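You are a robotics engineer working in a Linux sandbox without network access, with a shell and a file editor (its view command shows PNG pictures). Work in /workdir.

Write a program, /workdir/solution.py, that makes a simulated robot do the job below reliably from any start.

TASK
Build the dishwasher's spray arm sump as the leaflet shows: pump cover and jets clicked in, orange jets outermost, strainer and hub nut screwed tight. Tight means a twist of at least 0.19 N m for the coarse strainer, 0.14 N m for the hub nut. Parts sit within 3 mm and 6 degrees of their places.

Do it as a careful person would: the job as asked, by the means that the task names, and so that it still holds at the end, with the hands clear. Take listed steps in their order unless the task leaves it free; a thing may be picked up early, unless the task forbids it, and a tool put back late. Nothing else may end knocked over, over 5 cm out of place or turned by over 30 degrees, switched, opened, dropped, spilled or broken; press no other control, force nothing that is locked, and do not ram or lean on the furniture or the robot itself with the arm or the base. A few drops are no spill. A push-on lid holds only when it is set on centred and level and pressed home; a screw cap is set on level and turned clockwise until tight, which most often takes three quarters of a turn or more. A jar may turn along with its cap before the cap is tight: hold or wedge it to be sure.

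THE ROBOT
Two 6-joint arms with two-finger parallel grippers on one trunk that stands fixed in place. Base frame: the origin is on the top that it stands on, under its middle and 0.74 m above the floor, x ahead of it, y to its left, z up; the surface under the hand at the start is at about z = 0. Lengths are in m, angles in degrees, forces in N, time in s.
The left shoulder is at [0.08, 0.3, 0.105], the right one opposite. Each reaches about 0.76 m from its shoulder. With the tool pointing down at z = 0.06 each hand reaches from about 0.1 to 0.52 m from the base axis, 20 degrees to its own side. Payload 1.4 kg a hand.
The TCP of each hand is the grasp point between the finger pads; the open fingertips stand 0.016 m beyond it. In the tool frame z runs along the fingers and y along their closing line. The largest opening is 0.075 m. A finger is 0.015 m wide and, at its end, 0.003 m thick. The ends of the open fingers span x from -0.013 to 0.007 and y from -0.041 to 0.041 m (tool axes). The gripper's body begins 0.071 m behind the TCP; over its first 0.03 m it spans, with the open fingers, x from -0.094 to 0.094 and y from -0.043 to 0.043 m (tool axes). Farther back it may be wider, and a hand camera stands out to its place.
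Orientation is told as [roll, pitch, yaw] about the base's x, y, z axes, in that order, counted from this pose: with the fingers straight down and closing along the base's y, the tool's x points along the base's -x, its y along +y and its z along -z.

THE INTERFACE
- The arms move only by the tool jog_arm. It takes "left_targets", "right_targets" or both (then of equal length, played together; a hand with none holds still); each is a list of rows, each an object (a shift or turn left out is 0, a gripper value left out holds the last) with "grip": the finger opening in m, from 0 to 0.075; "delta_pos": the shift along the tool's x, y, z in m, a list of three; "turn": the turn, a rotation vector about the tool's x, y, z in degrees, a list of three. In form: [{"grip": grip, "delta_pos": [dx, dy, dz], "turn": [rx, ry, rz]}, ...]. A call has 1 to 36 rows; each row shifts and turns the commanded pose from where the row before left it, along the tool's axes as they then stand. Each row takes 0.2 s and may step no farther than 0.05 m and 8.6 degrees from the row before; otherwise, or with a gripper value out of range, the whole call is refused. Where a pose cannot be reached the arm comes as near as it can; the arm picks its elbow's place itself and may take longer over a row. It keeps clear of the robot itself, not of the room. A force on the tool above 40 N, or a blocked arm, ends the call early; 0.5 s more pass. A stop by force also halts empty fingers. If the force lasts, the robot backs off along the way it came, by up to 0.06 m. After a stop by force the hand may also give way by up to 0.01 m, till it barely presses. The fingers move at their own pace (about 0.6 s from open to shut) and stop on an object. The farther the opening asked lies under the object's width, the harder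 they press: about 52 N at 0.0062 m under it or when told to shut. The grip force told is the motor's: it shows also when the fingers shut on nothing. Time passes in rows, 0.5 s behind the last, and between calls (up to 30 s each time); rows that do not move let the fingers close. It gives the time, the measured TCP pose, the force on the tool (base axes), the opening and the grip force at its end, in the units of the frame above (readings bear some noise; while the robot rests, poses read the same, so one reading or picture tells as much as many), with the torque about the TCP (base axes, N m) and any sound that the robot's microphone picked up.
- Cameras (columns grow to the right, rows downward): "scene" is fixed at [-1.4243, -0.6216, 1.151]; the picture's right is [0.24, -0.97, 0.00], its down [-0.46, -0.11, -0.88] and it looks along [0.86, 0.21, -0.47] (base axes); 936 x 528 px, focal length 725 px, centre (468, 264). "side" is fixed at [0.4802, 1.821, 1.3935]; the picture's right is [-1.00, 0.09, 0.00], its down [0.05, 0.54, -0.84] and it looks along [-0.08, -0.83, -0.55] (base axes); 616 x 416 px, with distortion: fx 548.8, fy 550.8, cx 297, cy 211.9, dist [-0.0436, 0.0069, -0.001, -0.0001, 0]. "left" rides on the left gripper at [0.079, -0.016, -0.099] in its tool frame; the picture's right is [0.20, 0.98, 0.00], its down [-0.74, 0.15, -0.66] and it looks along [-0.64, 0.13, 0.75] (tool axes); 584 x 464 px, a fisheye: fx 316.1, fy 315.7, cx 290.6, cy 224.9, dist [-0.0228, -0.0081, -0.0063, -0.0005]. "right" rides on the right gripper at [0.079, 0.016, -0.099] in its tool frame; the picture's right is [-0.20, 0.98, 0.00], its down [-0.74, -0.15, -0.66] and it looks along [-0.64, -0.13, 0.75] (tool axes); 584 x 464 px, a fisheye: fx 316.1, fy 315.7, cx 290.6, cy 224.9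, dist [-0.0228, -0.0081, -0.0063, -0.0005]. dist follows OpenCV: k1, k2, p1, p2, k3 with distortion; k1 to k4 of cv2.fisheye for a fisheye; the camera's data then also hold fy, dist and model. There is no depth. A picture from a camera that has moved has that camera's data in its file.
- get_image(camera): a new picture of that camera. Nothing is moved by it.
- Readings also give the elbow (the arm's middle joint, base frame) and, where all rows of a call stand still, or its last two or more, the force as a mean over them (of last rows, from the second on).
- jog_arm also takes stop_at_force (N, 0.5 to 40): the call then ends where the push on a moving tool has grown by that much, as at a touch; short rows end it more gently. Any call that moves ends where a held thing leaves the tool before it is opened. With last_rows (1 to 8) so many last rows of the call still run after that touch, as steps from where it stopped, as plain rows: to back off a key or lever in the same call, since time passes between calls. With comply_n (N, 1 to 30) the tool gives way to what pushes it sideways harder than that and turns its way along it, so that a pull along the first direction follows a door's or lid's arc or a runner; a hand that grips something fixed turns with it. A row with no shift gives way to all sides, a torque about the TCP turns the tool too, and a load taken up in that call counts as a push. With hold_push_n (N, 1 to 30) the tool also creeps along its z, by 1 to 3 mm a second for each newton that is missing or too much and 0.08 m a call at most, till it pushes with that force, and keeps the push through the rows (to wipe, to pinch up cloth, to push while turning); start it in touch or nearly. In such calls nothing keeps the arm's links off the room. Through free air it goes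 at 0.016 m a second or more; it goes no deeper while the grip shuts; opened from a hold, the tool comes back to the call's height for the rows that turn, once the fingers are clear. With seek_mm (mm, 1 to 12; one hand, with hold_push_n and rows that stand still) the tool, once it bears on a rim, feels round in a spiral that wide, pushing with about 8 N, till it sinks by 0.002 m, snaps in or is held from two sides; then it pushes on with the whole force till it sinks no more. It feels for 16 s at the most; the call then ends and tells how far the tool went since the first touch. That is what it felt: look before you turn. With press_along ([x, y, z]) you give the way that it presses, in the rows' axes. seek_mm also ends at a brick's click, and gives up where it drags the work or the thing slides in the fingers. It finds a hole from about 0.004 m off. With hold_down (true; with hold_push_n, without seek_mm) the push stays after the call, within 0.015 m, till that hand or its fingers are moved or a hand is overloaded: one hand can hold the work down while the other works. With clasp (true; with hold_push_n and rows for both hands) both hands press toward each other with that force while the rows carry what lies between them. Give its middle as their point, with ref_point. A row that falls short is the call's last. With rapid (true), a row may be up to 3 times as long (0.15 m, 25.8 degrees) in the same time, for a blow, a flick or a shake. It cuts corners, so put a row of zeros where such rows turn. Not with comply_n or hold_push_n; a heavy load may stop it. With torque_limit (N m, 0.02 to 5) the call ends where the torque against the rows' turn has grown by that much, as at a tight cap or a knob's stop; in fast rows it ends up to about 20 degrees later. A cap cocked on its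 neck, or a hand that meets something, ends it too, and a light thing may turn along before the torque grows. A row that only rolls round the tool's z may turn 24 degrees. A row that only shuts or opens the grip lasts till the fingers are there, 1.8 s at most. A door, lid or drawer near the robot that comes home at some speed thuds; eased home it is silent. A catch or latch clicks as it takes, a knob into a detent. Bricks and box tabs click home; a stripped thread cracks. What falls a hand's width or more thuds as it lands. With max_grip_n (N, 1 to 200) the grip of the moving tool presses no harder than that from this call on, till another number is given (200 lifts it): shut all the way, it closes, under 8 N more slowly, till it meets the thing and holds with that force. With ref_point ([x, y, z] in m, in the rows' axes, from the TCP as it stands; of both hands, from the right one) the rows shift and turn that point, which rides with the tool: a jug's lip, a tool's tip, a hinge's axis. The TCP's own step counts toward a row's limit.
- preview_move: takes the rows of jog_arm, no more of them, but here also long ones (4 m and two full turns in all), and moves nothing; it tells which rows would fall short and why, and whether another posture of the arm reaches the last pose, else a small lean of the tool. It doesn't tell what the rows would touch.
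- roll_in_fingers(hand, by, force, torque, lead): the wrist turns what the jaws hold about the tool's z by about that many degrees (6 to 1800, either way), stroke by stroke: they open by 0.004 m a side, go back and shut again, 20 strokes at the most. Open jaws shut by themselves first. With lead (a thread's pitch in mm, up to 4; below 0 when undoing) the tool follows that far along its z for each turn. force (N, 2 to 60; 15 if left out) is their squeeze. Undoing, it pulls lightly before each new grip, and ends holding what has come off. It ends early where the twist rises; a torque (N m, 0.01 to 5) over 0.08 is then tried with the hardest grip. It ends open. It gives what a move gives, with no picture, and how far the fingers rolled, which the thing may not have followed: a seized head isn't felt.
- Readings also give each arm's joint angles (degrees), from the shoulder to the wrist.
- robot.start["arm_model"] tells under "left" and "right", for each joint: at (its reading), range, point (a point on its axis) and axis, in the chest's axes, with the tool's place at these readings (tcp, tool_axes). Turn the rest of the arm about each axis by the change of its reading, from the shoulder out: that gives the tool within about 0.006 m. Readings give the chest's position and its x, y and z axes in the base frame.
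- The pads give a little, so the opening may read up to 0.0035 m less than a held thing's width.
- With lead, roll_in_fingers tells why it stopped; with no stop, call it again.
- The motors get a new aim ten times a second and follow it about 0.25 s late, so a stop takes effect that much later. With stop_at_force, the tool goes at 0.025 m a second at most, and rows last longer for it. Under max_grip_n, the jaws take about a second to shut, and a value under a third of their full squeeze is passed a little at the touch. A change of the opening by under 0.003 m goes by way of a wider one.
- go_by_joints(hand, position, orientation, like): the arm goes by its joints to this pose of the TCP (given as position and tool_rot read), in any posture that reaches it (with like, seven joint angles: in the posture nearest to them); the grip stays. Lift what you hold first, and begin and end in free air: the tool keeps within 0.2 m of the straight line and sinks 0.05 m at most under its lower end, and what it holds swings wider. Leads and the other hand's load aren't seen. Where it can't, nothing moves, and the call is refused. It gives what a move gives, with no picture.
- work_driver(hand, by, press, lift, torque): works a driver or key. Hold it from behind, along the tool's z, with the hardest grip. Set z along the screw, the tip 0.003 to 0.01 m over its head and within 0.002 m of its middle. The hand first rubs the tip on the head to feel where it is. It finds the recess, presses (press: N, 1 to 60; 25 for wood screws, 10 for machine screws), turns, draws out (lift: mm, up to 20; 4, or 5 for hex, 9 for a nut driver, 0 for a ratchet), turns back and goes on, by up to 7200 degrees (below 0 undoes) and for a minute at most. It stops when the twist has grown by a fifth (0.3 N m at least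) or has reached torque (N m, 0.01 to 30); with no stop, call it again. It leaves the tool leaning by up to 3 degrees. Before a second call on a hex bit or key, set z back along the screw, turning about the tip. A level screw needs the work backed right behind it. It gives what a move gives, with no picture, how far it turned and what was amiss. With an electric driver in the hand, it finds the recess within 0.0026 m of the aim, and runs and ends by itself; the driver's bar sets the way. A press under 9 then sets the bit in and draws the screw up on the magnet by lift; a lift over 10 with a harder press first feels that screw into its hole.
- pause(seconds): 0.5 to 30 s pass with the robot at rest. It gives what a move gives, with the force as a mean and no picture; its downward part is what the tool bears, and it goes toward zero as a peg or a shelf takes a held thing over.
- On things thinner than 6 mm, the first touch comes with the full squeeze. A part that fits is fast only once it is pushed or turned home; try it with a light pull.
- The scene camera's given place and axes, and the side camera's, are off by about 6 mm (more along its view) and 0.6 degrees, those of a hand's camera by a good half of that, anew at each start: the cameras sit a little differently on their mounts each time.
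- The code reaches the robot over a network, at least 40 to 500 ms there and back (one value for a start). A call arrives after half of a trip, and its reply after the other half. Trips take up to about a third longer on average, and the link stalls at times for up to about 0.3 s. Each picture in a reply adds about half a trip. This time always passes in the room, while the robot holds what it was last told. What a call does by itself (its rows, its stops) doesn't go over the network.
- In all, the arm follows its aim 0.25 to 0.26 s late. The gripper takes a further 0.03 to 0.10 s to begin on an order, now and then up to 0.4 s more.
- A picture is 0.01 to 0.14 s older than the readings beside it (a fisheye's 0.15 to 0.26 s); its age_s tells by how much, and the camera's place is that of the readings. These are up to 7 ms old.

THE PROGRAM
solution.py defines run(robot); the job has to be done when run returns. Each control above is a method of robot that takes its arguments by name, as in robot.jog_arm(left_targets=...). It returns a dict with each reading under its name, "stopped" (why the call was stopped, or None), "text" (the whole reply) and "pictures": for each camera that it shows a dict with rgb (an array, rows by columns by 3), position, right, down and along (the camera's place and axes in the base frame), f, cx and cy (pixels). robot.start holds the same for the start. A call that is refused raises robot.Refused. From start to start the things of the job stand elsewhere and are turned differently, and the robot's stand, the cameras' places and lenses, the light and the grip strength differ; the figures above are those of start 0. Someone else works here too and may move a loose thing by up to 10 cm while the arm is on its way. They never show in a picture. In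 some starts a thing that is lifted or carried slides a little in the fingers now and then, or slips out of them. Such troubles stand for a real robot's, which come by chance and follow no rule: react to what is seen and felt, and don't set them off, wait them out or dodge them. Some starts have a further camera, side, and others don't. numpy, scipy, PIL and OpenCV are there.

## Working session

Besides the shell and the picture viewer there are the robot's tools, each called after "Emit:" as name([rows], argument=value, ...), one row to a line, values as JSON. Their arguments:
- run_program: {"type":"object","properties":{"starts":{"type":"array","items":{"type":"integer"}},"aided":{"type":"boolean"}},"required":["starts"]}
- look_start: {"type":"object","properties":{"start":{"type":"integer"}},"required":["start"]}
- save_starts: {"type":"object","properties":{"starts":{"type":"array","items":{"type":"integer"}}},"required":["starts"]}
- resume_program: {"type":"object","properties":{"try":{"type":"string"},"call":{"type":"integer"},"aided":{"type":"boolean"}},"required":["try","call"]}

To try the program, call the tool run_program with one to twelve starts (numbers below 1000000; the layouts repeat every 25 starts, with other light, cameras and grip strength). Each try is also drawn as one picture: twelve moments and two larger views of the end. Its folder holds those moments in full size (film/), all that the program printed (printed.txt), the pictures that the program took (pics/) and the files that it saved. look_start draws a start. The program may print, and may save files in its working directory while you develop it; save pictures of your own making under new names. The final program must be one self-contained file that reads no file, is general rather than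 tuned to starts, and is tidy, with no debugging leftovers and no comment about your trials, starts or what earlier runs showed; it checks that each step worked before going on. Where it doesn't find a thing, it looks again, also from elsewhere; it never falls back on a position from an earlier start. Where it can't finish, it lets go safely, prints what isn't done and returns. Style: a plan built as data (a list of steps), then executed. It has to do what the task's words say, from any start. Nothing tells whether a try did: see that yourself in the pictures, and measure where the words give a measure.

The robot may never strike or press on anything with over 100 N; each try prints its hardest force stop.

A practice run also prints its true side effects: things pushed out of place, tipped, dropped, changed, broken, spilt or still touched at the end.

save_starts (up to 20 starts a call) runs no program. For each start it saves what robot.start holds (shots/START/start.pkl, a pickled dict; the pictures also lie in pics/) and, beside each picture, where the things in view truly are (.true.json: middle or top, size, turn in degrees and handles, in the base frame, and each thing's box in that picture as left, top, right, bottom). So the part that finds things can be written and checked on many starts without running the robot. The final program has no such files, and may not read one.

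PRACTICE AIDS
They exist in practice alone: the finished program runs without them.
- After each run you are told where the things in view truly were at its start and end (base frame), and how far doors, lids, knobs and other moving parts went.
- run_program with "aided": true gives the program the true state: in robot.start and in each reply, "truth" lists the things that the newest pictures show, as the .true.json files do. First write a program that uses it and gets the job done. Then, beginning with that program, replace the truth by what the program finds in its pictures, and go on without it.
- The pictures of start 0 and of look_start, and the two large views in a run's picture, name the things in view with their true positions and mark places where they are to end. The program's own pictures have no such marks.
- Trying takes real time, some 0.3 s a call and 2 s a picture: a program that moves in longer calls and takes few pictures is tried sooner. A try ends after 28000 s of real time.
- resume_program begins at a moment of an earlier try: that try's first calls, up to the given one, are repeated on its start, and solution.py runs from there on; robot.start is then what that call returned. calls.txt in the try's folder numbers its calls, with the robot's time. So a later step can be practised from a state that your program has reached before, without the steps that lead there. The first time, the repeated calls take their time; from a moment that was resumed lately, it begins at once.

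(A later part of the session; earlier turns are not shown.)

```bash
cd /workdir && cat src/f_arm.py src/g_parts.py src/h_room.py
```

```text
from h_room import *  # DEV
from e_chain import *  # DEV
import devlog  # DEV


SLACK = 5


class Trouble(Exception):
    """A step has not worked."""


class Drift:
    """A Kalman filter for how far the hand truly lies from where its motors read it.

    The error is a twist, made up of the arm's mounting and, for each joint, an offset, a wave over
    its travel, a sag, its backlash and a remainder that is forgotten as the joint moves on.
    """

    MOUNTING = [0.008, 0.012, 0.003, *np.radians([0.4, 0.4, 1.5])]
    PER_JOINT = np.radians([1.2, 0.7, 0.7, 0.5, 0.1, 0.22])

    def __init__(self, chain, joints):
        self.chain, self.joints, self.play = chain, joints, np.zeros(6)
        spread = np.append(self.MOUNTING, np.repeat(self.PER_JOINT, 6))
        self.state, self.covariance = np.zeros(len(spread)), np.diag(spread ** 2)
        self.state[-12:-6] = np.radians([-0.12, 0, 0, -0.08, -0.12, -0.08])

    def effects(self, joints, play):
        pose, points, axes = self.chain.posture(joints)
        twists = np.hstack([np.cross(points, axes), axes]).T
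        lever = np.cross(points[4] - points, -Z)
        angles = np.radians(joints)
        terms = (1, np.sin(angles), np.cos(angles), (lever * axes).sum(1) / 0.3, play, 1)
        return np.hstack([np.eye(6)] + [twists * term for term in terms])

    def error(self, joints, play=None):
        return screw(self.effects(joints, self.play if play is None else play) @ self.state)

    def ways(self):
        effects = self.effects(self.joints, self.play)
        floor = freedom(self.chain.pose(self.joints)[:3, 3], 0.0007, 0.15)
        return np.linalg.cholesky(effects @ self.covariance @ effects.T + floor.T @ floor).T

    def moved(self, joints):
        change, self.joints = joints - self.joints, joints
        self.play = np.clip(self.play + change / 0.15, -1, 1)
        kept = np.ones(len(self.state))
        kept[-6:] = np.exp(-(np.abs(change) + 0.3 * np.abs(change).max() + 0.2) / 20)
        self.state *= kept
        self.covariance *= np.outer(kept, kept)
        self.covariance += np.diag(1 - kept ** 2) * self.PER_JOINT[-1] ** 2

    def shaken(self, by):
        """A push may have shifted the board, which all is measured from."""
        self.covariance[:6, :6] += np.diag(np.array([by, by, 0, 0, 0, by]) ** 2)

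    def observe(self, error, ways):
        ways = np.vstack([ways, freedom(self.chain.pose(self.joints)[:3, 3], 0.0003, 0.08)])
        effects = self.effects(self.joints, self.play)
        spread = effects @ self.covariance @ effects.T + ways.T @ ways
        gain = np.linalg.solve(spread, effects @ self.covariance).T
        self.state += gain @ (twist_of(error) - effects @ self.state)
        self.covariance -= gain @ spread @ gain.T
        self.covariance = (self.covariance + self.covariance.T) / 2


class Arm:
    """Moves one arm to true poses, making up for its joints' friction and its readings' error."""

    ROW_SHIFT, ROW_TURN, ROWS = 0.048, 8.4, 36
    GIVE = np.degrees(1 / np.array([80, 80, 80, 10, 10, 10]))

    def __init__(self, robot, side):
        self.robot, self.side = robot, side
        self.chain = Chain(robot.start["arm_model"][side], robot.start["chest position"])
        self.drift = Drift(self.chain, self.chain.home)
        self.snaps = 0
        self.read(robot.start)
        self.lost_aim()
        self.friction = np.array([0.45, 1.0, 0.9, 0.9, 0.7, 1.0])
        self.given_mount = inverse(self.chain.pose(self.joints)) @ camera_pose(robot.start["pictures"][side])
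        self.mount = self.given_mount

    # -- what the arm knows about itself

    def read(self, reply):
        self.note(tool_reading(reply, self.side))
        self.opening = reply[self.side + "_gripper_width"]
        self.force = np.array(reply.get(self.side + "_mean force", reply[self.side + "_contact_force"]))
        self.torque = np.array(reply[self.side + "_wrist_torque"])
        self.reply = reply
        self.listen(reply)

    def listen(self, reply):
        """Counts the parts that have snapped in, less those that have popped out again."""
        heard = reply.get("text", "").partition("heard:")[2].partition("\n")[0]
        self.snaps += heard.count("snap") - heard.count("pop")

    def note(self, read_pose):
        self.joints = self.chain.solve(read_pose)
        self.drift.moved(self.joints)
        self.reckon()

    def reckon(self):
        self.pose = self.drift.error(self.joints) @ self.chain.pose(self.joints)

    def correct(self, true_pose, ways):
        self.drift.observe(true_pose @ inverse(self.chain.pose(self.joints)), ways)
        self.reckon()

    def solve(self, goal):
        """The joint readings at which the hand truly is at the goal."""
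        joints = self.chain.solve(goal)
        for _ in range(3):
            joints = self.chain.solve(inverse(self.drift.error(joints)) @ goal)
        return joints

    def points(self, opening=None):
        return hand_points(self.side, round((self.opening if opening is None else opening) / MM))

    def picture(self):
        """A new view in the tool's frame, with the gripper masked."""
        reply = self.robot.get_image(camera=self.side)
        self.truth = reply.get("truth")  # DEV
        view = View(reply["pictures"][self.side])
        self.listen(reply)
        self.note(view.pose @ inverse(self.given_mount))
        view.pose = self.mount
        view.free = view.beside(gripper_pieces(round(self.opening / MM)))
        return view

    def find_mount(self, picture):
        """Finds how the camera sits on the hand, from the fingers' outline."""
        view = View(picture)
        view.pose = self.given_mount
        match = search(view, finger_shape(self.opening), np.eye(4), freedom(view.eye, 0.004, 0.3))
        if match.support > 0.55:
            self.mount = inverse(match.pose) @ self.given_mount
        return match.support > 0.55

    # -- moving

    def send(self, aims, grip=None, rest=0, **options):
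        """Commands a run of joint aims, at least one row for each. Tells if nothing stopped it."""
        rows, pose = [], self.chain.pose(self.aim)
        for aim in aims:
            start, end = pose, self.chain.pose(aim)
            distance, angle = gap(start, end)
            count = int(max(distance / self.ROW_SHIFT, angle / self.ROW_TURN)) + 1
            for index in range(count):
                before, pose = pose, between(start, end, (index + 1) / count)
                step = inverse(before) @ pose
                rows.append({"delta_pos": step[:3, 3].tolist(), "turn": spin_of(step).tolist()})
            self.aim = aim
        rows += [{} for _ in range(rest)]
        if grip is not None:
            rows[0]["grip"] = float(np.clip(grip, 0, OPEN))
        for first in range(0, len(rows), self.ROWS):
            targets = {self.side + "_targets": rows[first:first + self.ROWS]}
            self.read(self.robot.jog_arm(**targets, **options))
            devlog.call(self, options)  # DEV
            if self.reply["stopped"]:
                self.lost_aim()
                return False
        return True

    def lost_aim(self):
        """After the robot has moved by itself, the command is best taken to be the reading."""
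        self.aim, self.way = self.joints.copy(), np.zeros(6)

    def drive(self, targets, grip=None, rest=1, free=True, **options):
        """Leads the joints through targets, each pulled ahead by as much as its friction takes.

        A joint that turns back is pulled by a little less, so that it rather stops short. In free
        air, where a joint comes to rest tells how far ahead of it the command truly is.
        """
        first, edge = self.joints, self.aim - self.joints
        aims, anchor, aim, way = [], first, self.aim, self.way
        for joints in self.chain.clip(targets):
            moving = np.abs(joints - anchor) > 0.05
            way, anchor = np.where(moving, np.sign(joints - anchor), way), np.where(moving, joints, anchor)
            aim = np.where(moving, joints + way * self.friction * np.where(way == self.way, 1, 0.75), aim)
            aims.append(aim)
        turned, self.way = way * self.way < 0, way
        if not self.send(aims, grip, rest, **options):
            return False
        if free and not self.strained():
            moved, lag, led = self.joints - first, self.aim - self.joints, anchor != first
            taken = (lag - edge) * way / 2
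            learn = turned & ((moved * way > 0.04) | (taken > self.friction)) & (np.abs(anchor - first).max() < 15)
            self.friction = np.clip(self.friction + 0.3 * (taken - self.friction) * learn, 0.2, 1.6)
            strayed = ~led & (np.abs(moved) > 0.2)
            self.way = np.where(strayed, np.sign(moved), way)
            lag = np.where(led | strayed, self.way * (self.friction - 0.15 * (np.abs(moved) < 0.04)), lag)
            self.aim = self.joints + np.clip(lag, -self.friction, self.friction)
        return True

    def strained(self):
        """Tells if the force is more than the joints' friction can account for."""
        return np.linalg.norm(self.force) > 16

    def follow(self, poses, **options):
        targets = self.chain.clip(np.array([self.solve(pose) for pose in poses]))
        for joints, pose in zip(targets, poses):
            if gap(self.drift.error(joints) @ self.chain.pose(joints), pose)[0] > 0.025:
                raise Trouble("the arm cannot reach that far")
        return self.drive(targets, **options)

    def miss(self, goal, point, within):
        """How far a point of the hand and its turn are from the goal, in shares of what may be."""
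        error = np.append(carry(goal, point) - carry(self.pose, point), spin_of(goal @ inverse(self.pose)))
        return error / np.repeat(within, (2, 1, 2, 1))

    def nudge(self, goal, point, within, **options):
        """A short move by the few joints that are surest to get a point of the hand to the goal."""
        _, points, axes = self.chain.posture(self.joints)
        shifts = np.cross(axes, carry(self.pose, point) - points) * np.radians(1)
        effects = np.hstack([shifts, axes]) / np.repeat(within, (2, 1, 2, 1))
        miss, choices = self.miss(goal, point, within), []
        for used in np.array(list(product((0, 1), repeat=6))[1:]):
            slopes = effects * used[:, None]
            change = np.linalg.solve(slopes @ slopes.T + 0.01 * np.eye(6), slopes @ miss)
            doubt = self.friction * np.where(change * self.way > 0, 0.12, 0.4)
            cost = ((miss - change @ slopes) ** 2).sum() + ((slopes * doubt[:, None]) ** 2).sum()
            spare = self.chain.within(self.joints + change)
            if spare > 1.5:
                choices.append((cost + max(0, 8 - spare) ** 2 / 4, change))
        _, change = min(choices, key=lambda choice: choice[0], default=(0, np.zeros(6)))
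        count = int(np.linalg.norm(change @ shifts) / 0.002) + 1
        return self.drive(np.linspace(self.joints, self.joints + change, count + 1)[1:], **options)

    def lean_on(self, point, force):
        """Pulls each joint as far past its aim as a force through this point bends it."""
        _, points, axes = self.chain.posture(self.joints)
        bent = (np.cross(point - points, force) * axes).sum(1) * self.GIVE
        return self.send(np.linspace(self.aim, self.aim + bent, 7)[1:], rest=2)

    def ease(self, keep=0):
        """Takes the aim back toward where the joints stand, so that the hand presses on nothing.
        It may keep a share of the pull that friction takes, to be sure not to pull the other way."""
        lag = np.clip(self.aim - self.joints, -keep * self.friction, keep * self.friction)
        self.send(np.linspace(self.aim, self.joints + lag, 3)[1:])
        self.way = np.zeros(6)

    def grip(self, opening, force=200):
        self.send([], opening, rest=1, max_grip_n=force)

    def ladder(self, pose, top=0.3):
        """Poses a centimetre apart straight above this one, leaning outward where they must."""
        tip, across = carry(pose, Z * TIP), heading(self.chain.solve(pose)[0] + 90)
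        leaning = np.array([turn_about(tip, -across * lean) @ pose for lean in range(0, 70, 2)])
        rungs, wanted = [pose], min(SLACK, self.chain.slack(pose))
        for rise in np.arange(0.01, top - tip[2], 0.01):
            leaning = leaning[np.argmax(self.chain.slack(shifted(leaning, Z * rise)) >= wanted):]
            if self.chain.slack(shifted(leaning[0], Z * rise)) < wanted:
                break
            rungs.append(shifted(leaning[0], Z * rise))
        return np.array(rungs)

    def sweep(self, start, end, step, turn):
        """The poses after the start when all joints go evenly to the end. By the wall the arm
        swings away before it stretches."""
        stations, joints = [self.chain.solve(start), self.chain.solve(end)], []
        room = self.chain.off_wall(np.linspace(*stations, 9))
        if room.min() < min(0.01, room[0], room[-1]):
            nearer, farther = sorted(stations, key=lambda station: station[0])
            stations.insert(1, np.append(farther[0], nearer[1:]))
        for first, last in zip(stations, stations[1:]):
            poses = self.chain.pose(np.linspace(first, last, 9))
            distance, angle = np.max([gap(*pair) for pair in zip(poses, poses[1:])], axis=0) * 8
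            joints += [*np.linspace(first, last, int(max(distance / step, angle / turn)) + 2)[1:]]
        return self.chain.pose(np.array(joints))

    def overhead(self, joints):
        """The way straight up and then across to a posture high above all things."""
        up = self.ladder(self.pose, 0.23)
        return [*up[:0:-3][::-1], *self.sweep(up[-1], self.chain.pose(np.array(joints, float)), 0.04, 7)]

    def route(self, goal, room, points):
        """The lowest way up, across and down to the goal that keeps the points clear, or None."""
        ladders = [self.ladder(self.pose), self.ladder(goal)]
        tips = [carry(ladder, Z[None] * TIP)[:, 0, 2] for ladder in ladders]
        for wanted, height in product((20, 13, 6), np.arange(0, 0.31, 0.01)):
            up, down = (ladder[:np.searchsorted(tip, height) + 1] for ladder, tip in zip(ladders, tips))
            if room.clearance(np.array([up[-1], down[-1]]), points).min() < wanted:
                continue
            if room.clearance(self.sweep(up[-1], down[-1], 0.012, 3), points).min() >= wanted:
                across = self.sweep(up[-1], down[-1], 0.035, 7)
                return [*up[:0:-3][::-1], up[-1], *across, down[-1], *down[:-1:2][::-1]]
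        return None


def straight(start, goal, step):
    distance, angle = gap(start, goal)
    count = int(max(distance / step, angle / 6)) + 1
    return [between(start, goal, (index + 1) / count) for index in range(count)]
from b_shapes import *  # DEV


# ---------------------------------------------------------------- the sump and its parts

# The sump's frame has its origin on the table under the tub's middle, y along the board.
BOARD, RIM, FLOOR = 18, 75.3, 22
BOARD_LOW, BOARD_HIGH = (-207.8, -364.3), (91.2, 403.7)
PUMP, VALVE_SEAT, WELL, POST = (5.3, -68.3), (-39.7, -2.9), (-9.6, 74.4), (32.6, 0.1)
SHOULDER, STUD = 110.5, 144.3
JET_HOLDERS = [(x, y) for x in (-165.9, -107.9) for y in (-195.3, -243.3, -291.3)]
JET_HOLES, ARM_SIDE = (52, 92, 132), 16.2


def tub_shape():
    shape = Shape().solid((-80, -125, BOARD), (80, 125, FLOOR)).solid((-88, -75, BOARD), (-80, 75, 26))
    outer, inner = rectangle(79.7, 124.8), rectangle(76.9, 121.4)
    for index, side in enumerate((-Y, X, Y, -X)):
        ends, trim = (index, (index + 1) % 4), 6 * np.cross(Z, side)
        for corners, z, faces, paint, crease in (
                (outer, RIM, (Z, side), GREY, LIGHT), (inner, RIM, (Z, -side), LIGHT, LIGHT),
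                (outer, BOARD, (side, -Z), GREY, None)):
            start, end = (np.append(corners[i], z) for i in ends)
            shape.line(start + trim, end - trim, *faces, paint, crease)
        wall = np.array([(*outer[ends[0]], BOARD), (*inner[ends[1]], RIM)])
        shape.solid(wall.min(0), wall.max(0))
    for at, z, radius, bore in ((PUMP, 36.4, 23.8, 20.3), (VALVE_SEAT, 43.4, 11.1, 6),
                                (WELL, 51.8, 33.25, 29.95)):
        shape.circle(radius, z, LIGHT, at).hole(bore, z, at).tube(radius, FLOOR, z, at, bore)
    shape.circle(1.7, 39.8, LIGHT, PUMP)
    return shape.lathe([(16, FLOOR), (16, SHOULDER), (8, SHOULDER), (8, STUD)], EITHER, POST, crease=LIGHT)


def board_shape():
    middle, half = np.add(BOARD_HIGH, BOARD_LOW) / 2, np.subtract(BOARD_HIGH, BOARD_LOW) / 2
    shape = Shape().prism(rectangle(*half, middle), 0, BOARD, EITHER, step=8, foot=False)
    for at in JET_HOLDERS:
        shape.tube(10, BOARD, 30, at)
    shape.tube(10, BOARD, 33, (-107.9, -340)).solid((-188, -348, BOARD), (-148, -328, 26))
    for x in (-188, -151):
        shape.solid((x, -348, BOARD), (x + 3, -328, 31))
    return shape.solid((*BOARD_LOW, -10), (*BOARD_HIGH, BOARD))


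def behind_board_shape():
    """The space behind the board is left to the leaflet and the tray."""
    shape = Shape().solid((BOARD_HIGH[0], -700, 0), (400, -225, 40))
    for level in range(9):
        shape.solid((117 + 12 * level, -195, 0), (400, 260, 30 * (level + 1)))
    return shape


# Each part's frame has its origin under its middle and z upward, as the part is to sit.

def valve_shape():
    return Shape().lathe([(3, 0), (5, 4), (5, 14.2), (9.65, 14.2), (9.65, 26.2), (8.2, 28.6)], RED)


def impeller_shape():
    shape = Shape().lathe([(17.25, 0), (17.25, 3.1)], GREEN).tube(11, 3, 10)
    return shape.lathe([(7.4, 12), (7.4, 24)], GREEN).hole(3, 24).hole(3, 0, up=-1)


def cover_shape():
    shape = Shape().lathe([(27.8, 0), (27.8, 23), (26.4, 27.6)], WHITE, crease=LIGHT)
    return shape.hole(24.5, 0, up=-1)


def screen_shape():
    shape = Shape().prism(rectangle(119, 74), 0, 3, EITHER, EITHER)
    shape.hole(30.3, 3, (-73.8, -10.2), EITHER, EITHER).hole(18, 3, (0, 31.5), EITHER, EITHER)
    shape.prism(rectangle(24.5, 4.8, (13.1, -30.2)), 3, 24.3, DARK, EITHER, step=3)
    for low, high in (((-119, -74), (-104, 74)), ((-104, -74), (-43, -41)), ((-104, 20), (-43, 74)),
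                      ((-43, -74), (-18, 74)), ((-18, -74), (18, 13)), ((-18, 50), (18, 74)),
                      ((18, -74), (119, 74))):
        shape.solid((*low, 0), (*high, 3))
    return shape.solid((-11.4, -35, 3), (37.4, -25.8, 24.1))


def filter_shape():
    shape = Shape().lathe([(28.05, 0), (28.05, 62.2)], YELLOW, bore=25, crease=LIGHT)
    return shape.hole(24.95, 62.2).hole(24.95, 0, up=-1)


def strainer_shape():
    shape = Shape().lathe([(21.5, 0), (23.2, 3.6), (23.2, 40), (27.7, 40), (27.7, 43.4)], BLACK)
    shape.prism(rectangle(20.6, 5.7), 43.4, 60.1, BLACK, EITHER, step=2, foot=False)
    return shape.solid((-20.6, -5.7, 43.4), (20.6, 5.7, 60.1))


def washer_shape():
    shape = Shape().lathe([(16.1, 0), (16.1, 3.7)], WHITE, bore=8.9, crease=LIGHT)
    return shape.hole(8.9, 3.7, paint=WHITE).hole(8.9, 0, paint=WHITE, up=-1)


def spray_arm_shape():
    half = [(150, 9.3), (144, 14.4), (4, 22.1), (-4, 22.1), (-144, 14.4), (-150, 9.3)]
    shape = Shape().prism(half + [(-x, -y) for x, y in half], 0, 16.2, WHITE, step=5).hole(8.9, 16.2)
    for side in (-1, 1):
        for x in JET_HOLES:
            shape.hole(5.4, 16.2, (side * x, 0))
        for near in range(0, 150, 25):
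            width, ends = 21 - near / 19, sorted([side * near, side * (near + 25)])
            shape.solid((ends[0], -width, 0), (ends[1], width, 16.2))
    return shape


def nut_shape():
    return Shape().lathe([(16.1, 0), (16.1, 18.4), (14.1, 21.8)], BLACK).hole(8.5, 0, up=-1)


def jet_shape(paint):
    shape = Shape().lathe([(3.5, 0), (4.5, 2.3), (4.5, 8), (7.75, 8), (7.75, 18.7), (5.7, 22)], paint)
    return shape.hole(1.6, 22)


def cup_shape():
    shape = Shape().lathe([(27.5, 0), (27.5, 85)], EITHER, bore=26, crease=LIGHT)
    return shape.hole(26, 85)


def bottle_shape():
    shape = Shape().lathe([(21, 0), (21, 80), (17, 88), (11.5, 93)], EITHER)
    return shape.lathe([(11.5, 93), (11.5, 107), (7, 107), (7, 117)], BLACK)
from c_gripper import *  # DEV


# ---------------------------------------------------------------- keeping clear

class Room:
    """A height map of all that stands on the table. What is clear here is clear straight up, too."""

    CORNER, SIZE = np.array([-0.15, -0.85]), (1400, 900)
    MARGINS = np.array([0, 2, 4, 6, 9, 13, 20])

    def __init__(self, solids):
        top = np.zeros(self.SIZE, np.uint8)
        pieces = [carry(pose, piece) for shape, pose in solids for piece in shape.pieces()]
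        for piece in sorted(pieces, key=lambda points: points[:, 2].max()):
            hull = cv2.convexHull(np.rint((piece[:, :2] - self.CORNER) / MM).astype(np.int32))
            cv2.fillConvexPoly(top, hull, int(np.clip(round(piece[:, 2].max() / MM), 0, 255)))
        self.levels = []
        for margin in range(self.MARGINS[-1] + 1):
            if margin in self.MARGINS:
                self.levels.append(top.ravel())
            top = cv2.dilate(top, cv2.getStructuringElement(margin % 2, (3, 3)))

    def cells(self, points):
        cell = np.clip(np.rint((points[..., :2] - self.CORNER) / MM), 0, np.flip(self.SIZE) - 1)
        return (cell[..., 1] * self.SIZE[1] + cell[..., 0]).astype(int)

    def height(self, points):
        return self.levels[0][self.cells(points)] * MM

    def clearance(self, poses, points):
        """For each pose, how many mm its points keep clear sideways, and half of that downward."""
        points = carry(poses, points)
        cells, heights = self.cells(points), np.minimum(points[..., 2] / MM, 254)
        kept, left = np.full(len(poses), -1), np.arange(len(poses))
        for margin, level in zip(self.MARGINS, self.levels):
            left = left[(heights[left] >= level[cells[left]] + margin / 2).all(1)]
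            kept[left] = margin
        return kept
```

```bash
cd /workdir && cat src/d_matching.py src/devlog.py; cat dev/ar dev/lg dev/tp
```

```text
from b_shapes import *  # DEV


# ---------------------------------------------------------------- pictures

class Lens:
    """The fisheye of a hand camera."""

    def __init__(self, picture):
        self.focal = np.array([picture["f"], picture.get("fy", picture["f"])])
        self.centre = np.array([picture["cx"], picture["cy"]])
        self.terms = np.append(np.array(picture.get("dist", [0] * 4))[3::-1], 1)

    def project(self, points):
        off_axis = np.hypot(points[..., 0], points[..., 1]) + 1e-12
        angle = np.arctan2(off_axis, points[..., 2])
        bent = np.minimum(angle, 1.3)
        radius = angle * np.polyval(self.terms, bent * bent)
        return self.centre + self.focal * points[..., :2] * (radius / off_axis)[..., None]

    def rays(self, pixels):
        flat = (np.asarray(pixels, float) - self.centre) / self.focal
        radius = angle = np.hypot(flat[..., 0], flat[..., 1]) + 1e-12
        for _ in range(8):
            angle = radius / np.polyval(self.terms, angle * angle)
        sideways = flat * (np.sin(angle) / radius)[..., None]
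        return np.concatenate([sideways, np.cos(angle)[..., None]], axis=-1)


def camera_pose(picture):
    axes = np.array([picture["right"], picture["down"], picture["along"]], float).T
    return frame(picture["position"], Rotation.from_matrix(axes).as_matrix())


def sample(image, pixels):
    return cv2.remap(image, pixels.astype(np.float32), None, cv2.INTER_LINEAR,
                     borderMode=cv2.BORDER_REPLICATE)


class View:
    """A picture, the pose of its camera, and the mask of the pixels that show the room."""

    def __init__(self, picture):
        self.lens, self.pose = Lens(picture), camera_pose(picture)
        self.rgb = np.asarray(picture["rgb"])
        self.colour = cv2.GaussianBlur(self.rgb.astype(np.float32), (0, 0), 0.7)
        red, green, blue = np.log(self.colour + 10).transpose(2, 0, 1)
        self.tone = np.dstack([(red + green + blue) / 3, red - green, green - blue])
        rows, columns = np.indices(red.shape)
        off_centre = np.hypot(columns - self.lens.centre[0], rows - self.lens.centre[1])
        self.free = off_centre < self.lens.focal[0] * 0.96
        self.free[:3] = self.free[-3:] = self.free[:, :3] = self.free[:, -3:] = False

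    @property
    def eye(self):
        return self.pose[:3, 3]

    def project(self, points):
        return self.lens.project(carry(inverse(self.pose), points))

    def rays(self, pixels):
        return self.lens.rays(pixels) @ self.pose[:3, :3].T

    def beside(self, pieces):
        """The mask of the free pixels beside convex pieces, which are given by points."""
        covered = np.zeros(self.free.shape, np.uint8)
        for points in pieces:
            cv2.fillConvexPoly(covered, cv2.convexHull(np.rint(self.project(points)).astype(np.int32)), 1)
        return self.free & (cv2.dilate(covered, np.ones((5, 5), np.uint8)) == 0)

    def shows(self, pixels):
        limits = np.array(self.free.shape[::-1]) - 1
        columns, rows = np.moveaxis(np.clip(np.rint(pixels), 0, limits).astype(int), -1, 0)
        return self.free[rows, columns]

    def stain(self, paint):
        """The mask of the pixels that have this paint."""
        wooden = self.free & (self.tone[..., 1:] > 0.15).all(-1)
        wood = np.median(self.tone[wooden | (wooden.sum() < 500)], axis=0)
        return cv2.inRange(self.tone - wood, *HUES[paint]) > 0

    def visible(self, shape, pose, others=()):
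        """The shape's edges that this view shows, in the shape's frame."""
        eye = carry(inverse(pose), self.eye)
        edges = shape.edges(eye)
        points = carry(pose, edges.point)
        keep = self.shows(self.project(points))
        keep[keep] = ~shape.hides(edges.point[keep], eye)
        for other, other_pose in others:
            into = inverse(other_pose)
            keep[keep] = ~other.hides(carry(into, points[keep]), carry(into, self.eye), 0.0003)
        return Edges(*(column[keep] for column in edges))

    def trace(self, edges, pose):
        """Pixels of the edges and their outward normals in the picture."""
        pixels, ahead, outside = self.project(carry(pose, [
            edges.point, edges.point + 1e-4 * edges.tangent, edges.point + 1e-4 * edges.outward]))
        normals = unit((ahead - pixels)[:, ::-1] * [1, -1])
        return pixels, normals * np.sign(((outside - pixels) * normals).sum(1, keepdims=True))

    def find(self, pixels, normals, paint, reach):
        """For each edge point, how far out along its normal the edge shows, and how clearly."""
        steps = np.arange(-np.ceil(2 * reach) - 5, np.ceil(2 * reach) + 6) / 2
        track = pixels[:, None] + steps[:, None] * normals[:, None]
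        aside = normals[:, None, ::-1] * [1, -1]
        tone, colour = (sum(sample(image, track + k * aside) for k in (-1, 0, 1)) / 3
                        for image in (self.tone, self.colour))
        drop = contrast(tone[:, :-4] - tone[:, 4:], paint[:, None])
        peak = np.zeros(drop.shape, bool)
        peak[:, 1:-1] = (drop[:, 1:-1] >= drop[:, :-2]) & (drop[:, 1:-1] > drop[:, 2:])
        clarity = np.where(peak & (drop > 0.035), drop / (np.abs(drop) + 0.12), 0)
        best = (clarity * np.exp(-(steps[2:-2] / reach) ** 2)).argmax(1)
        index = np.arange(len(best))
        change = colour[:, :-4] - colour[:, 4:]
        slope = (change * unit(change[index, best])[:, None]).sum(2)
        near = np.clip(best[:, None] + np.arange(-2, 3), 1, slope.shape[1] - 2)
        top = near[index, slope[index[:, None], near].argmax(1)]
        before, middle, after = (slope[index, top + k] for k in (-1, 0, 1))
        fraction = np.clip((after - before) / np.maximum(4 * middle - 2 * (before + after), 1e-6),
                           -0.5, 0.5)
        return steps[top + 2] + fraction / 2, clarity[index, best]


def contrast(change, paint):
    """How much a change of tone looks like stepping from the paint off its edge."""
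    return np.where(paint.any(-1), (change * paint).sum(-1), 0.8 * np.abs(change).max(-1))


# ---------------------------------------------------------------- matching models with pictures

Match = namedtuple("Match", "pose support count spread")


def freedom(pivot, shift, turn, axes=np.eye(3)):
    """The ways in which a pose may be off, as twists of one standard deviation each."""
    shifts = np.broadcast_to(shift, 3)[:, None] * axes.T
    turns = np.radians(np.broadcast_to(turn, 3))[:, None] * axes.T
    return np.block([[shifts, np.zeros((3, 3))], [np.cross(pivot, turns), turns]])


def screw(twist):
    """The motion that a twist (shift at the origin, turn in radians) makes."""
    angle = np.linalg.norm(twist[3:]) + 1e-9
    cross = np.cross(np.eye(3), twist[3:] / angle)
    bend = (np.eye(3) + (1 - np.cos(angle)) / angle * cross
            + (1 - np.sin(angle) / angle) * cross @ cross)
    return frame(bend @ twist[:3], spin(np.degrees(twist[3:])))


def twist_of(motion):
    turn = np.radians(spin_of(motion))
    return np.append(motion[:3, 3] - np.cross(turn, motion[:3, 3]) / 2, turn)


def pixel_motion(view, points, ways):
    """How the pixels of these points move with each of the twists."""
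    motion = ways[:, None, :3] + np.cross(ways[:, None, 3:], points)
    return (view.project(points + 0.01 * motion) - view.project(points)) / 0.01


def refine(views, shape, pose, ways, others=(), reaches=(6, 4, 3, 2, 1.5, 1.5), start=None):
    """Draws a shape onto the edges that the views show, within the given ways."""
    amounts = np.zeros(len(ways)) if start is None else start.copy()
    found = total = 0
    for reach in reaches:
        now = screw(amounts @ ways) @ pose
        slopes, offsets, clarities = [np.zeros((0, len(ways)))], [[]], [[]]
        for view in views:
            edges = view.visible(shape, now, others)
            if len(edges.point):
                pixels, normals = view.trace(edges, now)
                offset, clarity = view.find(pixels, normals, edges.paint, reach)
                motion = pixel_motion(view, carry(now, edges.point), ways)
                slopes.append((motion * normals).sum(2).T)
                offsets.append(offset)
                clarities.append(clarity)
        slope, offset, clarity = map(np.concatenate, (slopes, offsets, clarities))
        step, left = np.zeros(len(ways)), offset
        for _ in range(4):
            weight = clarity / (1 + (left / (0.45 * reach)) ** 2) ** 2 / (0.6 * reach) ** 2
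            stiffness = slope.T @ (slope * weight[:, None]) + np.eye(len(ways))
            step = np.linalg.solve(stiffness, slope.T @ (weight * offset) - amounts)
            left = offset - slope @ step
        amounts += step
        found, total = (np.minimum(2 * clarity, 1) * np.exp(-left ** 2 / 2)).sum(), len(left)
    spread = np.linalg.cholesky(np.linalg.inv(stiffness)).T @ ways
    return Match(screw(amounts @ ways) @ pose, found / max(total, 1), found, spread)


def search(view, shape, pose, ways, others=(), keep=4):
    """Like refine, but for a first guess that may be many pixels off."""
    edges = view.visible(shape, pose, others)
    if len(edges.point) < 10:
        return Match(pose, 0, 0, ways)
    edges = Edges(*(column[::len(column) // 300 + 1] for column in edges))
    pixels, normals = view.trace(edges, pose)
    motion = pixel_motion(view, carry(pose, edges.point), ways)
    across = (motion * normals).sum(2)
    sizes, axes = np.linalg.eigh(across @ across.T / len(pixels))
    random = np.random.default_rng(0)
    amounts = np.zeros((1, len(ways)))
    for scatter, blur, count, survivors in ((99, 4, 1500, 30), (4, 2.5, 1200, 30), (2, 1.5, 900, 30)):
        widths = np.minimum(1.2, scatter / np.sqrt(np.maximum(sizes, 1e-9)))
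        noise = random.normal(size=(count, len(ways))) * widths @ axes.T
        amounts = np.vstack([amounts, amounts[np.arange(count) % len(amounts)] + noise])
        moved = pixels + np.tensordot(amounts, motion, 1)
        tone = cv2.GaussianBlur(view.tone, (0, 0), blur)
        change = sample(tone, moved - blur * normals) - sample(tone, moved + blur * normals)
        drop = contrast(change, edges.paint) * view.shows(moved)
        score = (drop / (np.abs(drop) + 0.15)).sum(1) - 0.5 * (amounts ** 2).sum(1)
        amounts = distinct(amounts[np.argsort(-score)[:300]], across, blur / 2, survivors)
    matches = [refine([view], shape, pose, ways, others, (4, 3, 2, 1.5, 1.5), start)
               for start in distinct(amounts, across, 3, keep)]
    return max(matches, key=lambda match: match.count)


def distinct(amounts, across, apart, count):
    """The first few guesses that differ from each other by more than so many pixels."""
    looks, chosen = amounts @ across, []
    while len(amounts) and len(chosen) < count:
        chosen.append(amounts[0])
        far = np.sqrt(((looks - looks[0]) ** 2).mean(1)) > apart
        amounts, looks = amounts[far], looks[far]
    return np.array(chosen)
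import numpy as np,pickle,time,os,cv2
cv2.setNumThreads(1)
F=None;N=[0];V=[]
def f():
    global F
    if F is None: F=open('dev.txt','w',buffering=1)
    return F
def fmt(a):
    if isinstance(a,(np.ndarray,list,tuple)):
        try: return '['+' '.join('%.1f'%x for x in np.ravel(a))+']'
        except Exception: return str(a)
    if isinstance(a,(float,np.floating)): return '%.2f'%a
    return str(a)
def say(*a): f().write(' '.join(fmt(x) for x in a)+'\n')
def call(arm,opt):
    N[0]+=1;r=arm.reply
    extra=[l for l in r['text'].split('\n') if not l.startswith(("hardest","stops so far",'left','right','chest','time','head','truth'))]
    say('    c%d'%N[0],arm.side[0],'t%.0f'%r['time'],arm.pose[:3,3]*1000,'w%.1f'%(arm.opening*1000),'g%.0f'%r[arm.side+'_grip_force'],'F',arm.force,'T[%.2f %.2f %.2f]'%tuple(arm.torque),'lag',arm.aim-arm.joints,{k:v for k,v in opt.items() if k!='press_along'} or '',' | '.join(extra)[:300])
def view(v,bench,match=None,**k):
    N[0]+=1;os.makedirs('v',exist_ok=True);a=bench.arm
    for t in (a.truth if isinstance(getattr(a,'truth',None),list) else []): ALL[t['name'],tuple(np.round(t['centre'],2)) if 'jet' in t['name'] else 0]=t
    d=dict(pose=v.pose,free=np.packbits(v.free),png=cv2.imencode('.png',v.rgb)[1],lens=(v.lens.focal,v.lens.centre,v.lens.terms),tool=a.pose,opening=a.opening,mount=a.mount,joints=a.joints,truth=getattr(a,'truth',None),
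      things=[(t.kind.name,t.pose,t.placed) for t in bench.things],held=bench.things.index(bench.held) if bench.held else None,hold=bench.hold,ways=a.drift.ways(),drift=(a.drift.state,a.drift.covariance,a.drift.play),**k)
    pickle.dump(d,open('v/%04d.pkl'%N[0],'wb'));return N[0]
ALL={}
def truth(arm,thing,old=False):
    T=getattr(arm,'truth',None)
    if old: T=list(ALL.values())
    if not thing or not isinstance(T,list): return ''
    key=thing.kind.name.split()[-1];c=[t for t in T if key in t['name']]
    if not c: return ''
    t=min(c,key=lambda t:np.linalg.norm(t['centre']-thing.middle))
    return 'TRUE %s tilt %s yaw %s err %s'%(fmt(np.array(t['centre'])*1000),t['tilt'],t['yaw'],fmt((thing.middle-t['centre'])*1000))
#!/bin/bash
# ar run nth-trouble before after : log around a trouble
f=$(ls -d /workdir/runs/$1*)/dev.txt; n=$(grep -n "TROUBLE" $f | sed -n "${2}p" | cut -d: -f1)
sed -n "$((n-$3 > 0 ? n-$3 : 1)),$((n+$4))p" $f | grep -vE "${X:-^  miss|spot |  tilt |confirm |option}" | sed -E 's/hardest press[^|]*(\| stops so far: [0-9]+)?//; s/ lag \[[^]]*\]//; s/ T\[[^]]*\]//; s/ resid \[[^]]*\]//; s/ way \[.*//; s/\.0([] ])/\1/g; s/  */ /g; s/the commanded pose is now the measured one//' | cut -c1-${W:-190}
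#!/bin/bash
# lg run from-pattern [to-pattern] : compact log; M=1 keeps miss lines and plain calls
awk -v a="$2" -v b="${3:-@@@@}" '$0~b&&on&&NR>s{print;exit} $0~a&&!on{on=1;s=NR} on' /workdir/runs/$1*/dev.txt | sed -E 's/hardest press[^|]*(\| stops so far: [0-9]+)?//' | if [ -z "$M" ]; then grep -vE "^    c[0-9]+ .*lag \[[^]]*\] *$|^  option|^  miss|spot |  tilt |confirm "; else cat; fi | sed -e 's/ resid \[[^]]*\]//' -e 's/ lag \[[^]]*\]//' -e 's/ T\[[^]]*\]//' -e 's/ way \[.*//' -e 's/\.0\([] ]\)/\1/g' -e 's/  */ /g' | cut -c1-${W:-200}
#!/bin/bash
# tp run : time at each step + troubles, one line per start
for d in /workdir/runs/$1*; do echo "$(basename $d): $(awk '/^    c[0-9]+ r t/{t=$3} /^=====/{printf "%s%s:%s ", substr($2,1,1), substr($NF=="0"?$(NF-1):$(NF-1) $NF,1,9), t} /^TROUBLE/{sub("TROUBLE ","");printf "[%s] ", substr($0,1,60)} /^CPU/{c=$2} END{print "END", t, "cpu", c}' $d/dev.txt)"; done
```

```bash
cd /workdir && dev/tp 017 | cut -c1-260
```

```text
017_start103: ivalve: iimpeller:t89 [the impeller is not where it was ] iimpeller1:t97 ccover:t173 iscreen:t223 ifilter:t278 sstrainer:t331 iwasher:t514 iarm:t560 snut:t609 aarm:t1031 cjet:t1056 [the jaws have not shut on the blue jet ] cjet1:t1073 cjet:t1144 
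017_start108: ivalve: iimpeller:t80 ccover:t180 [the pump cover has left the fingers ] ccover1:t201 iscreen:t278 ifilter:t336 sstrainer:t375 iwasher:t535 iarm:t605 snut:t648 aarm:t1077 cjet:t1102 cjet:t1147 aarm:t1187 cjet:t1191 cjet:t1235 aarm:t1279 cjet:t128
017_start109: ivalve: iimpeller:t86 ccover:t175 iscreen:t223 ifilter:t325 [the fine filter does not go in ] ifilter1:t435 [the fine filter does not sit in its place ] ifilter2:t530 [no fine filter is to be seen ] ifilter3:t572 [no fine filter is to be seen ] i
017_start110: ivalve: iimpeller:t91 ccover:t178 iscreen:t221 ifilter:t285 sstrainer:t348 iwasher:t588 iarm:t630 snut:t692 aarm:t1165 cjet:t1192 cjet:t1273 aarm:t1328 cjet:t1333 cjet:t1388 aarm:t1438 cjet:t1444 cjet:t1487 aarm:t1545 END t1554 cpu 91.46
017_start113: ivalve: iimpeller:t102 ccover:t156 iscreen:t203 ifilter:t263 sstrainer:t316 iwasher:t575 iarm:t630 snut:t723 [the hub nut is not where it was ] snut1:t922 [the hub nut is not where it was ] snut2:t966 [the hub nut is not where it was ] snut3:t101
017_start115: ivalve: iimpeller:t82 ccover:t169 iscreen:t222 ifilter:t277 sstrainer:t324 iwasher:t461 iarm:t510 snut:t567 aarm:t976 cjet:t1003 cjet:t1098 aarm:t1140 cjet:t1144 cjet:t1185 aarm:t1255 cjet:t1259 cjet:t1320 aarm:t1356 END t1382 cpu 89.33
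017_start117: ivalve: iimpeller:t101 ccover:t166 iscreen:t218 ifilter:t273 sstrainer:t319 iwasher:t470 iarm:t515 snut:t576 aarm:t1038 cjet:t1062 cjet:t1107 aarm:t1154 cjet:t1160 cjet:t1214 aarm:t1257 cjet:t1262 cjet:t1311 aarm:t1382 END t1447 cpu 94.74
017_start118: ivalve: iimpeller:t92 ccover:t138 [the pump cover does not go in ] ccover1:t277 iscreen:t320 ifilter:t405 sstrainer:t505 iwasher:t678 iarm:t729 snut:t782 [the hub nut cannot be taken hold of where it lies ] snut1:t936 [the fingers do not get roun
017_start119: ivalve: iimpeller:t78 ccover:t122 iscreen:t164 ifilter:t260 sstrainer:t326 iwasher:t453 iarm:t496 snut:t550 aarm:t936 cjet:t960 cjet:t1005 aarm:t1050 cjet:t1054 cjet:t1096 aarm:t1134 cjet:t1138 cjet:t1178 aarm:t1223 END t1231 cpu 88.02
017_start123: ivalve: iimpeller:t85 ccover:t148 iscreen:t190 ifilter:t249 sstrainer:t291 iwasher:t418 iarm:t466 snut:t540 aarm:t964 cjet:t994 cjet:t1070 aarm:t1122 cjet:t1127 cjet:t1168 aarm:t1206 cjet:t1211 cjet:t1251 aarm:t1306 END t1314 cpu 84.42
017_start126: ivalve: iimpeller:t94 ccover:t135 iscreen:t178 ifilter:t245 sstrainer:t289 iwasher:t526 iarm:t574 [the spray arm is not where it was ] iarm1:t581 snut:t652 aarm:t1196 cjet:t1221 cjet:t1260 aarm:t1305 cjet:t1310 cjet:t1353 aarm:t1422 cjet:t1427 [t
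017_start147: ivalve: iimpeller:t84 [the impeller is not where it was ] iimpeller1:t91 ccover:t193 iscreen:t229 ifilter:t280 sstrainer:t322 iwasher:t476 iarm:t517 snut:t579 aarm:t958 cjet:t981 cjet:t1021 aarm:t1063 cjet:t1067 cjet:t1107 aarm:t1185 cjet:t1191 c
```

```bash
cd /workdir && M=1 W=230 dev/lg 017_start113 "===== screw hub nut 0" "TROUBLE" | grep -v "^ miss" | head -120
```

```text
===== screw hub nut 0
 option 32.20 28 0 50.20 -inf
 option 32.20 31 0 38.20 -inf
 lay 176.20 True [420 -427.5 34.1] axis [50 86.6 0]
grasp hub nut width 32.20 tool z [-5.1 -43.2 -90] joints [-36.4 20.1 89.5 57 -22.2 -58]
 c373 r t730 [351.7 -536 110.5] w48.3 g0 F [7.1 -3.1 1.9] 
 look 374 0.80 44 moved [-0.3 1.8 -0.5] [0.2 0 -0.1] 
 sight hub nut 0.78 60 by [0.1 -0.6 -0.4] [0.6 -0.1 -1.5] at [350.1 -554.1 16.3] TRUE [360 -554 16] tilt 90 yaw 174 err [-10 0.6 0.7]
 c375 r t732 [353.1 -541.3 54.5] w48.3 g0 F [0.7 0.1 3] 
 look 376 0.69 43 moved [-1.3 0.5 -0.1] [0.1 0.1 -0] 
 sight hub nut 0.72 55 by [-0.7 0.6 0.6] [1 -0.1 -0.2] at [349.3 -553.4 16.9] TRUE [360 -554 16] tilt 90 yaw 174 err [-9.9 -0.1 0.3]
 c377 r t735 [352.9 -544.4 47.7] w48.3 g0 F [0.4 0.5 2.4] 
 c378 r t737 [350.8 -542.3 42.5] w48.3 g0 F [0.9 0.1 2.5] 
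 c379 r t739 [349.9 -548 32.3] w48.3 g0 F [0.8 0.6 3.2] 
 look 380 0.63 25 moved [0 0 0] [0 0 0] 
 sight hub nut 0.65 50 by [0.3 0.1 0.6] [0.4 -0.1 0.1] at [349.7 -553.4 17.5] TRUE [360 -554 16] tilt 90 yaw 174 err [-10.7 0.6 0.9]
 c381 r t741 [349.4 -548 27.2] w48.3 g0 F [0.2 1.4 1.8] 
 c382 r t743 [350.4 -549.6 27.1] w30.7 g38 F [0.8 0.9 2.3] {'max_grip_n': 40} 
 c383 r t745 [351.6 -550.6 34.4] w30.7 g38 F [0.1 0.9 -3.5] 
 hold 0.69 38 0.73 40 centre [-1.2 0.2 11.4] turn [-0 0 -0.1]
 look 384 0.56 18 moved [0 0 0] [0 0 0] TRUE [360 -555 23] tilt 90 yaw 173 err [-9.4 0.1 1.9]
 c385 r t753 [414.5 -440.1 76.4] w30.7 g38 F [0.7 -0.9 2.8] 
 hold 0.71 39 0.73 40 centre [-1.3 0.1 11.6] turn [-0 -0 -0]
 look 386 0.58 138 moved [-1.1 -0.6 -0.7] [0.3 0.1 -0.1] TRUE [422 -435 66] tilt 89 yaw -28 err [-5.7 -0.8 -0.1]
 c387 r t756 [419 -432.9 54.2] w30.7 g38 F [0 -0.4 3.3] 
 hold 0.68 37 0.74 40 centre [-1.3 0.1 11.5] turn [-0 0 -0]
 look 388 0.61 141 moved [-0.2 0.1 -0.6] [-0 0 0.1] TRUE [427 -427 43] tilt 89 yaw -27 err [-5.2 -1 0.7]
 c389 r t759 [418.4 -431.5 48.3] w30.7 g38 F [-0.6 -1.3 2.8] 
 c390 r t760 [416.9 -430.4 44.3] w30.7 g38 F [2.4 -2.6 5.8] 
 c391 r t762 [417 -430.4 44.1] w30.7 g39 F [-1 -0.5 4] 
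 c392 r t763 [416.8 -430.3 44.1] w48 g0 F [-0.7 -0.1 1.9] {'max_grip_n': 200} 
 c393 r t765 [411.2 -436.2 65.2] w48 g0 F [-0.9 1.3 -1.8] 
 c394 r t767 [411.9 -436.8 103.6] w74.9 g0 F [1 1.1 -3.5] 
 look 395 0.63 265 moved [-0.6 1 0.1] [-0 0 -0] 
 c396 r t770 [407.9 -434.4 175.1] w74.9 g0 F [6.8 -3.7 4.5] 
 look 397 0.61 253 moved [-1.1 -0.2 -0.2] [-0 0.2 -0.2] 
 spot hub nut 0.63 [422.5 -422.5 0] 0
 tilt 0 [(27, (0.64), 2)]
 tilt 90 [(59, (0.78), 91), (48, (0.84), 94), (25, (0.63), 83)]
 tilt 180 [(9, (0.46), 170)]
 find hub nut [77.7 121.2 419.6 -426 34.5 90.8]
 TRUE [426 -425 34] tilt 90 yaw -29 err [-6.4 -1 0.5]
 option 32.20 52 1 53.14 44.07
 option 32.20 65 3 41.14 44.07
grasp hub nut width 32.20 tool z [-22.5 -37.3 -90] joints [-13.7 30.4 70 87.9 -24.5 -109.3]
 c398 r t780 [425.9 -411.8 138.7] w47.8 g0 F [-0.4 -1 2.7] 
 look 399 0.79 261 moved [1.2 -0.6 0.3] [-0.1 -0.1 -0.1] 
 sight hub nut 0.87 47 by [-0.4 -0.4 -0.7] [-0.3 0.2 -0.1] at [419.2 -426.3 33.8] TRUE [426 -425 34] tilt 90 yaw -29 err [-6.4 -1 0.5]
 c400 r t782 [425.4 -411.8 64.4] w47.8 g0 F [-6.1 0.3 -1.7] 
 look 401 0.72 173 moved [1.4 -0.4 -0.5] [-0.1 -0.2 -0.1] 
 sight hub nut 0.87 48 by [-0.3 -0.2 -0] [0.2 -0.1 -0.8] at [419 -426.6 33.8] TRUE [426 -425 34] tilt 90 yaw -29 err [-6.8 -1.3 -0.2]
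 c402 r t785 [427.3 -412 62.9] w47.8 g0 F [-8.4 1.2 -2.1] 
 c403 r t786 [427.1 -413 62.9] w47.8 g0 F [-6.5 1.8 -1.7] 
 c404 r t788 [424.4 -419.7 46.2] w47.8 g0 F [4.6 -0.5 1.7] 
 look 405 0.65 153 moved [0.4 0.5 0.1] [-0 0 0.1] 
 sight hub nut 0.82 45 by [0 0.1 0.2] [0.1 -0.1 -0.1] at [419 -426.5 34.1] TRUE [426 -425 34] tilt 90 yaw -29 err [-7 -1.6 -0.2]
 c406 r t791 [421.9 -422.6 45.6] w47.8 g0 F [2.5 -0.9 0.2] 
 c407 r t792 [422.2 -422.6 45.4] w30.8 g37 F [3.5 0.4 0.4] {'max_grip_n': 40} 
 c408 r t794 [418.1 -421.5 56.6] w30.8 g37 F [0.2 1.1 -2.9] 
 hold 0.95 29 0.95 29 centre [1.2 -0.1 12.3] turn [0 0 0]
 look 409 0.48 25 moved [0 0 0] [0 0 0] TRUE [421 -424 46] tilt 90 yaw -30 err [-6.4 -1.8 0.1]
seat 42.03 joints [44.1 29.7 79.4 72 -65.2 88.9]
 c410 r t803 [434.5 -244.4 197.1] w30.8 g37 F [0.7 -0.6 2.6] 
 c411 r t806 [449.3 -158.4 192.9] w30.8 g37 F [0.2 1.4 1.8] 
 hold 0.83 25 0.84 25 centre [1.4 -0.1 12.1] turn [0 0 0]
 look 412 0.63 134 moved [-0.7 -3 -0.6] [0.2 0.3 -0.3] TRUE [454 -166 188] tilt 1 yaw -97 err [2.4 -2.3 -2.6]
 seat off [-7.5 -6.7 42.5] [1.2 1.1 -1.2]
 c413 r t809 [456.5 -154 176.5] w30.8 g37 F [-0.3 -0.7 2.1] 
 c414 r t811 [455.6 -152.2 168.9] w30.8 g37 F [1.5 1.4 1.8] 
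 c415 r t812 [455.9 -152.4 167.5] w30.8 g37 F [0.1 -0.8 1.8] 
 hold 0.93 28 0.93 30 centre [1.3 -0.1 12] turn [-0 0 -0]
 look 416 0.69 115 moved [-0.2 -0.7 0.7] [0 0 -0.1] TRUE [461 -157 163] tilt 1 yaw -95 err [2.3 -3.2 -1.1]
 seat off [-0.3 1.1 19] [-0.4 -0.5 0.3]
 c417 r t814 [455.3 -151.8 164.3] w30.8 g36 F [-0.9 -3.3 1.5] 
 c418 r t816 [455.1 -152.4 165.6] w30.8 g37 F [-1 -3.2 0.8] 
 c419 r t818 [456.3 -152.2 165.6] w30.8 g37 F [1.9 3.5 -0.7] 
 c420 r t819 [455.7 -152.3 166.1] w30.8 g37 F [1.7 2.8 0] 
 hold 0.92 28 0.92 30 centre [1.3 -0.1 12.1] turn [-0 0 -0]
 look 421 0.69 118 moved [-0.2 1 -0.2] [0.1 0 0.1] TRUE [461 -156 162] tilt 1 yaw -95 err [2.5 -3.6 -1.1]
 seat off [-0.3 1.7 18] [-0.3 0.4 0.7]
 c422 r t822 [455.6 -151.7 166.4] w30.8 g37 F [1.7 4.2 -0.2] 
 c423 r t823 [455.1 -152.3 170] w30.8 g37 F [2.4 4.6 0.9] 
 c424 r t824 [454.5 -152.6 169.2] w30.8 g37 F [0.3 3 -0.5] 
 c425 r t826 [455.9 -154.5 168.9] w30.8 g36 F [1.7 2.8 -0.2] 
 c426 r t827 [456 -154.4 168.7] w30.8 g37 F [0.9 1.8 -0.7] 
 hold 0.84 25 0.85 28 centre [1.2 -0.1 12.2] turn [-0 0 -0]
 look 427 0.68 120 moved [-0.2 0.4 0.1] [0.1 0 0.1] TRUE [462 -159 164] tilt 1 yaw -95 err [1.7 -3.5 -1.1]
 seat off [-0.1 -1 20] [0.6 0.5 0.5]
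 c428 r t830 [456.1 -153.8 168.8] w30.8 g36 F [1.3 4.5 -0.2] 
 c429 r t831 [455.6 -154.3 161.5] w30.8 g37 F [3.8 3.1 -0.3] 
 c430 r t833 [455.6 -154.1 161.5] w30.8 g37 F [3.2 4.3 -1] 
 c431 r t834 [455.8 -153.8 162.2] w30.8 g36 F [2.3 3.2 -0.5] 
 c432 r t836 [455.7 -153 163.3] w30.8 g36 F [2.6 5.1 2.1] 
 probe got 15.48
 c433 r t837 [455.8 -152.9 163.2] w30.8 g36 F [1.6 2.2 -0.3] 
 c434 r t856 [458.8 -149.8 159.1] w30.8 g37 F [-1.8 1.6 7.1] {'hold_push_n': 6, 'seek_mm': 3} the right tool went since the first touch: [0.0017, 0.0014, -0.0012]
 c435 r t858 [458.6 -150.2 161.4] w30.8 g37 F [-0.7 -0.2 2.8] {'stop_at_force': 1} stopped in row 2 (right hand): the force on the tool changed by as much as was asked; the commanded pose now lies on the row's line, as far along a
 sought 14.52
 c436 r t860 [454.8 -151.1 161.8] w30.8 g37 F [2.1 2.9 -0.2] 
 down 14.12
 c437 r t861 [454.7 -151.2 161.9] w30.8 g36 F [1.8 3.5 0.1] 
 hold 0.90 27 0.90 29 centre [1.4 -0.1 12] turn [0 0 0]
 look 438 0.70 116 moved [-2.5 2.5 0.2] [-0.1 0.3 0.5] TRUE [461 -156 158] tilt 2 yaw -90 err [-0.2 -0.5 -1]
 seat off [-2.6 4.8 14.1] [-0.2 -1.5 6.3]
 c439 r t864 [452 -148.6 164] w30.8 g36 F [-1.4 -2.7 -3.1] 
 c440 r t865 [456.3 -150 169.1] w30.8 g36 F [-2.4 -5.8 -1] 
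 hold 0.93 28 0.93 30 centre [1.3 -0.1 12.1] turn [0 0 0]
 look 441 0.69 119 moved [-1 0 0.9] [-0 0.1 0.1] TRUE [463 -159 166] tilt 1 yaw -95 err [-0.1 0.1 -1.6]
 seat off [-0.9 2.5 21.5] [0 0.3 0.6]
 c442 r t868 [454.8 -150.7 167.2] w30.8 g37 F [-3.8 -5.1 -0.4] 
 c443 r t869 [455 -151 167.3] w30.8 g37 F [-2.1 -1.7 -1.4] 
 c444 r t871 [456.1 -153.2 167.5] w30.8 g37 F [-3.9 -4.1 -0.8] 
 hold 0.92 28 0.92 29 centre [1.3 -0.1 12.1] turn [0 0 0]
 look 445 0.69 119 moved [-0.5 0 0.1] [-0 0.1 0] TRUE [464 -161 163] tilt 1 yaw -96 err [-0.3 -0.7 -1.2]
 seat off [-0.1 -0.3 18.9] [-0.1 0.5 -0.2]
 c446 r t873 [455.2 -154.6 165.4] w30.8 g37 F [-4.4 -5.2 0.2] 
 c447 r t875 [455.2 -154.8 163.7] w30.8 g36 F [-4 -6.4 0.2] 
 c448 r t876 [455.9 -154.4 163.5] w30.8 g36 F [-2.9 -3.3 0.5] 
 c449 r t878 [456.2 -154.4 163.8] w30.8 g36 F [-4.1 -5.3 -0.3] 
 c450 r t879 [457.1 -152.9 164.1] w30.8 g37 F [-2.4 -3.1 0.1] 
```

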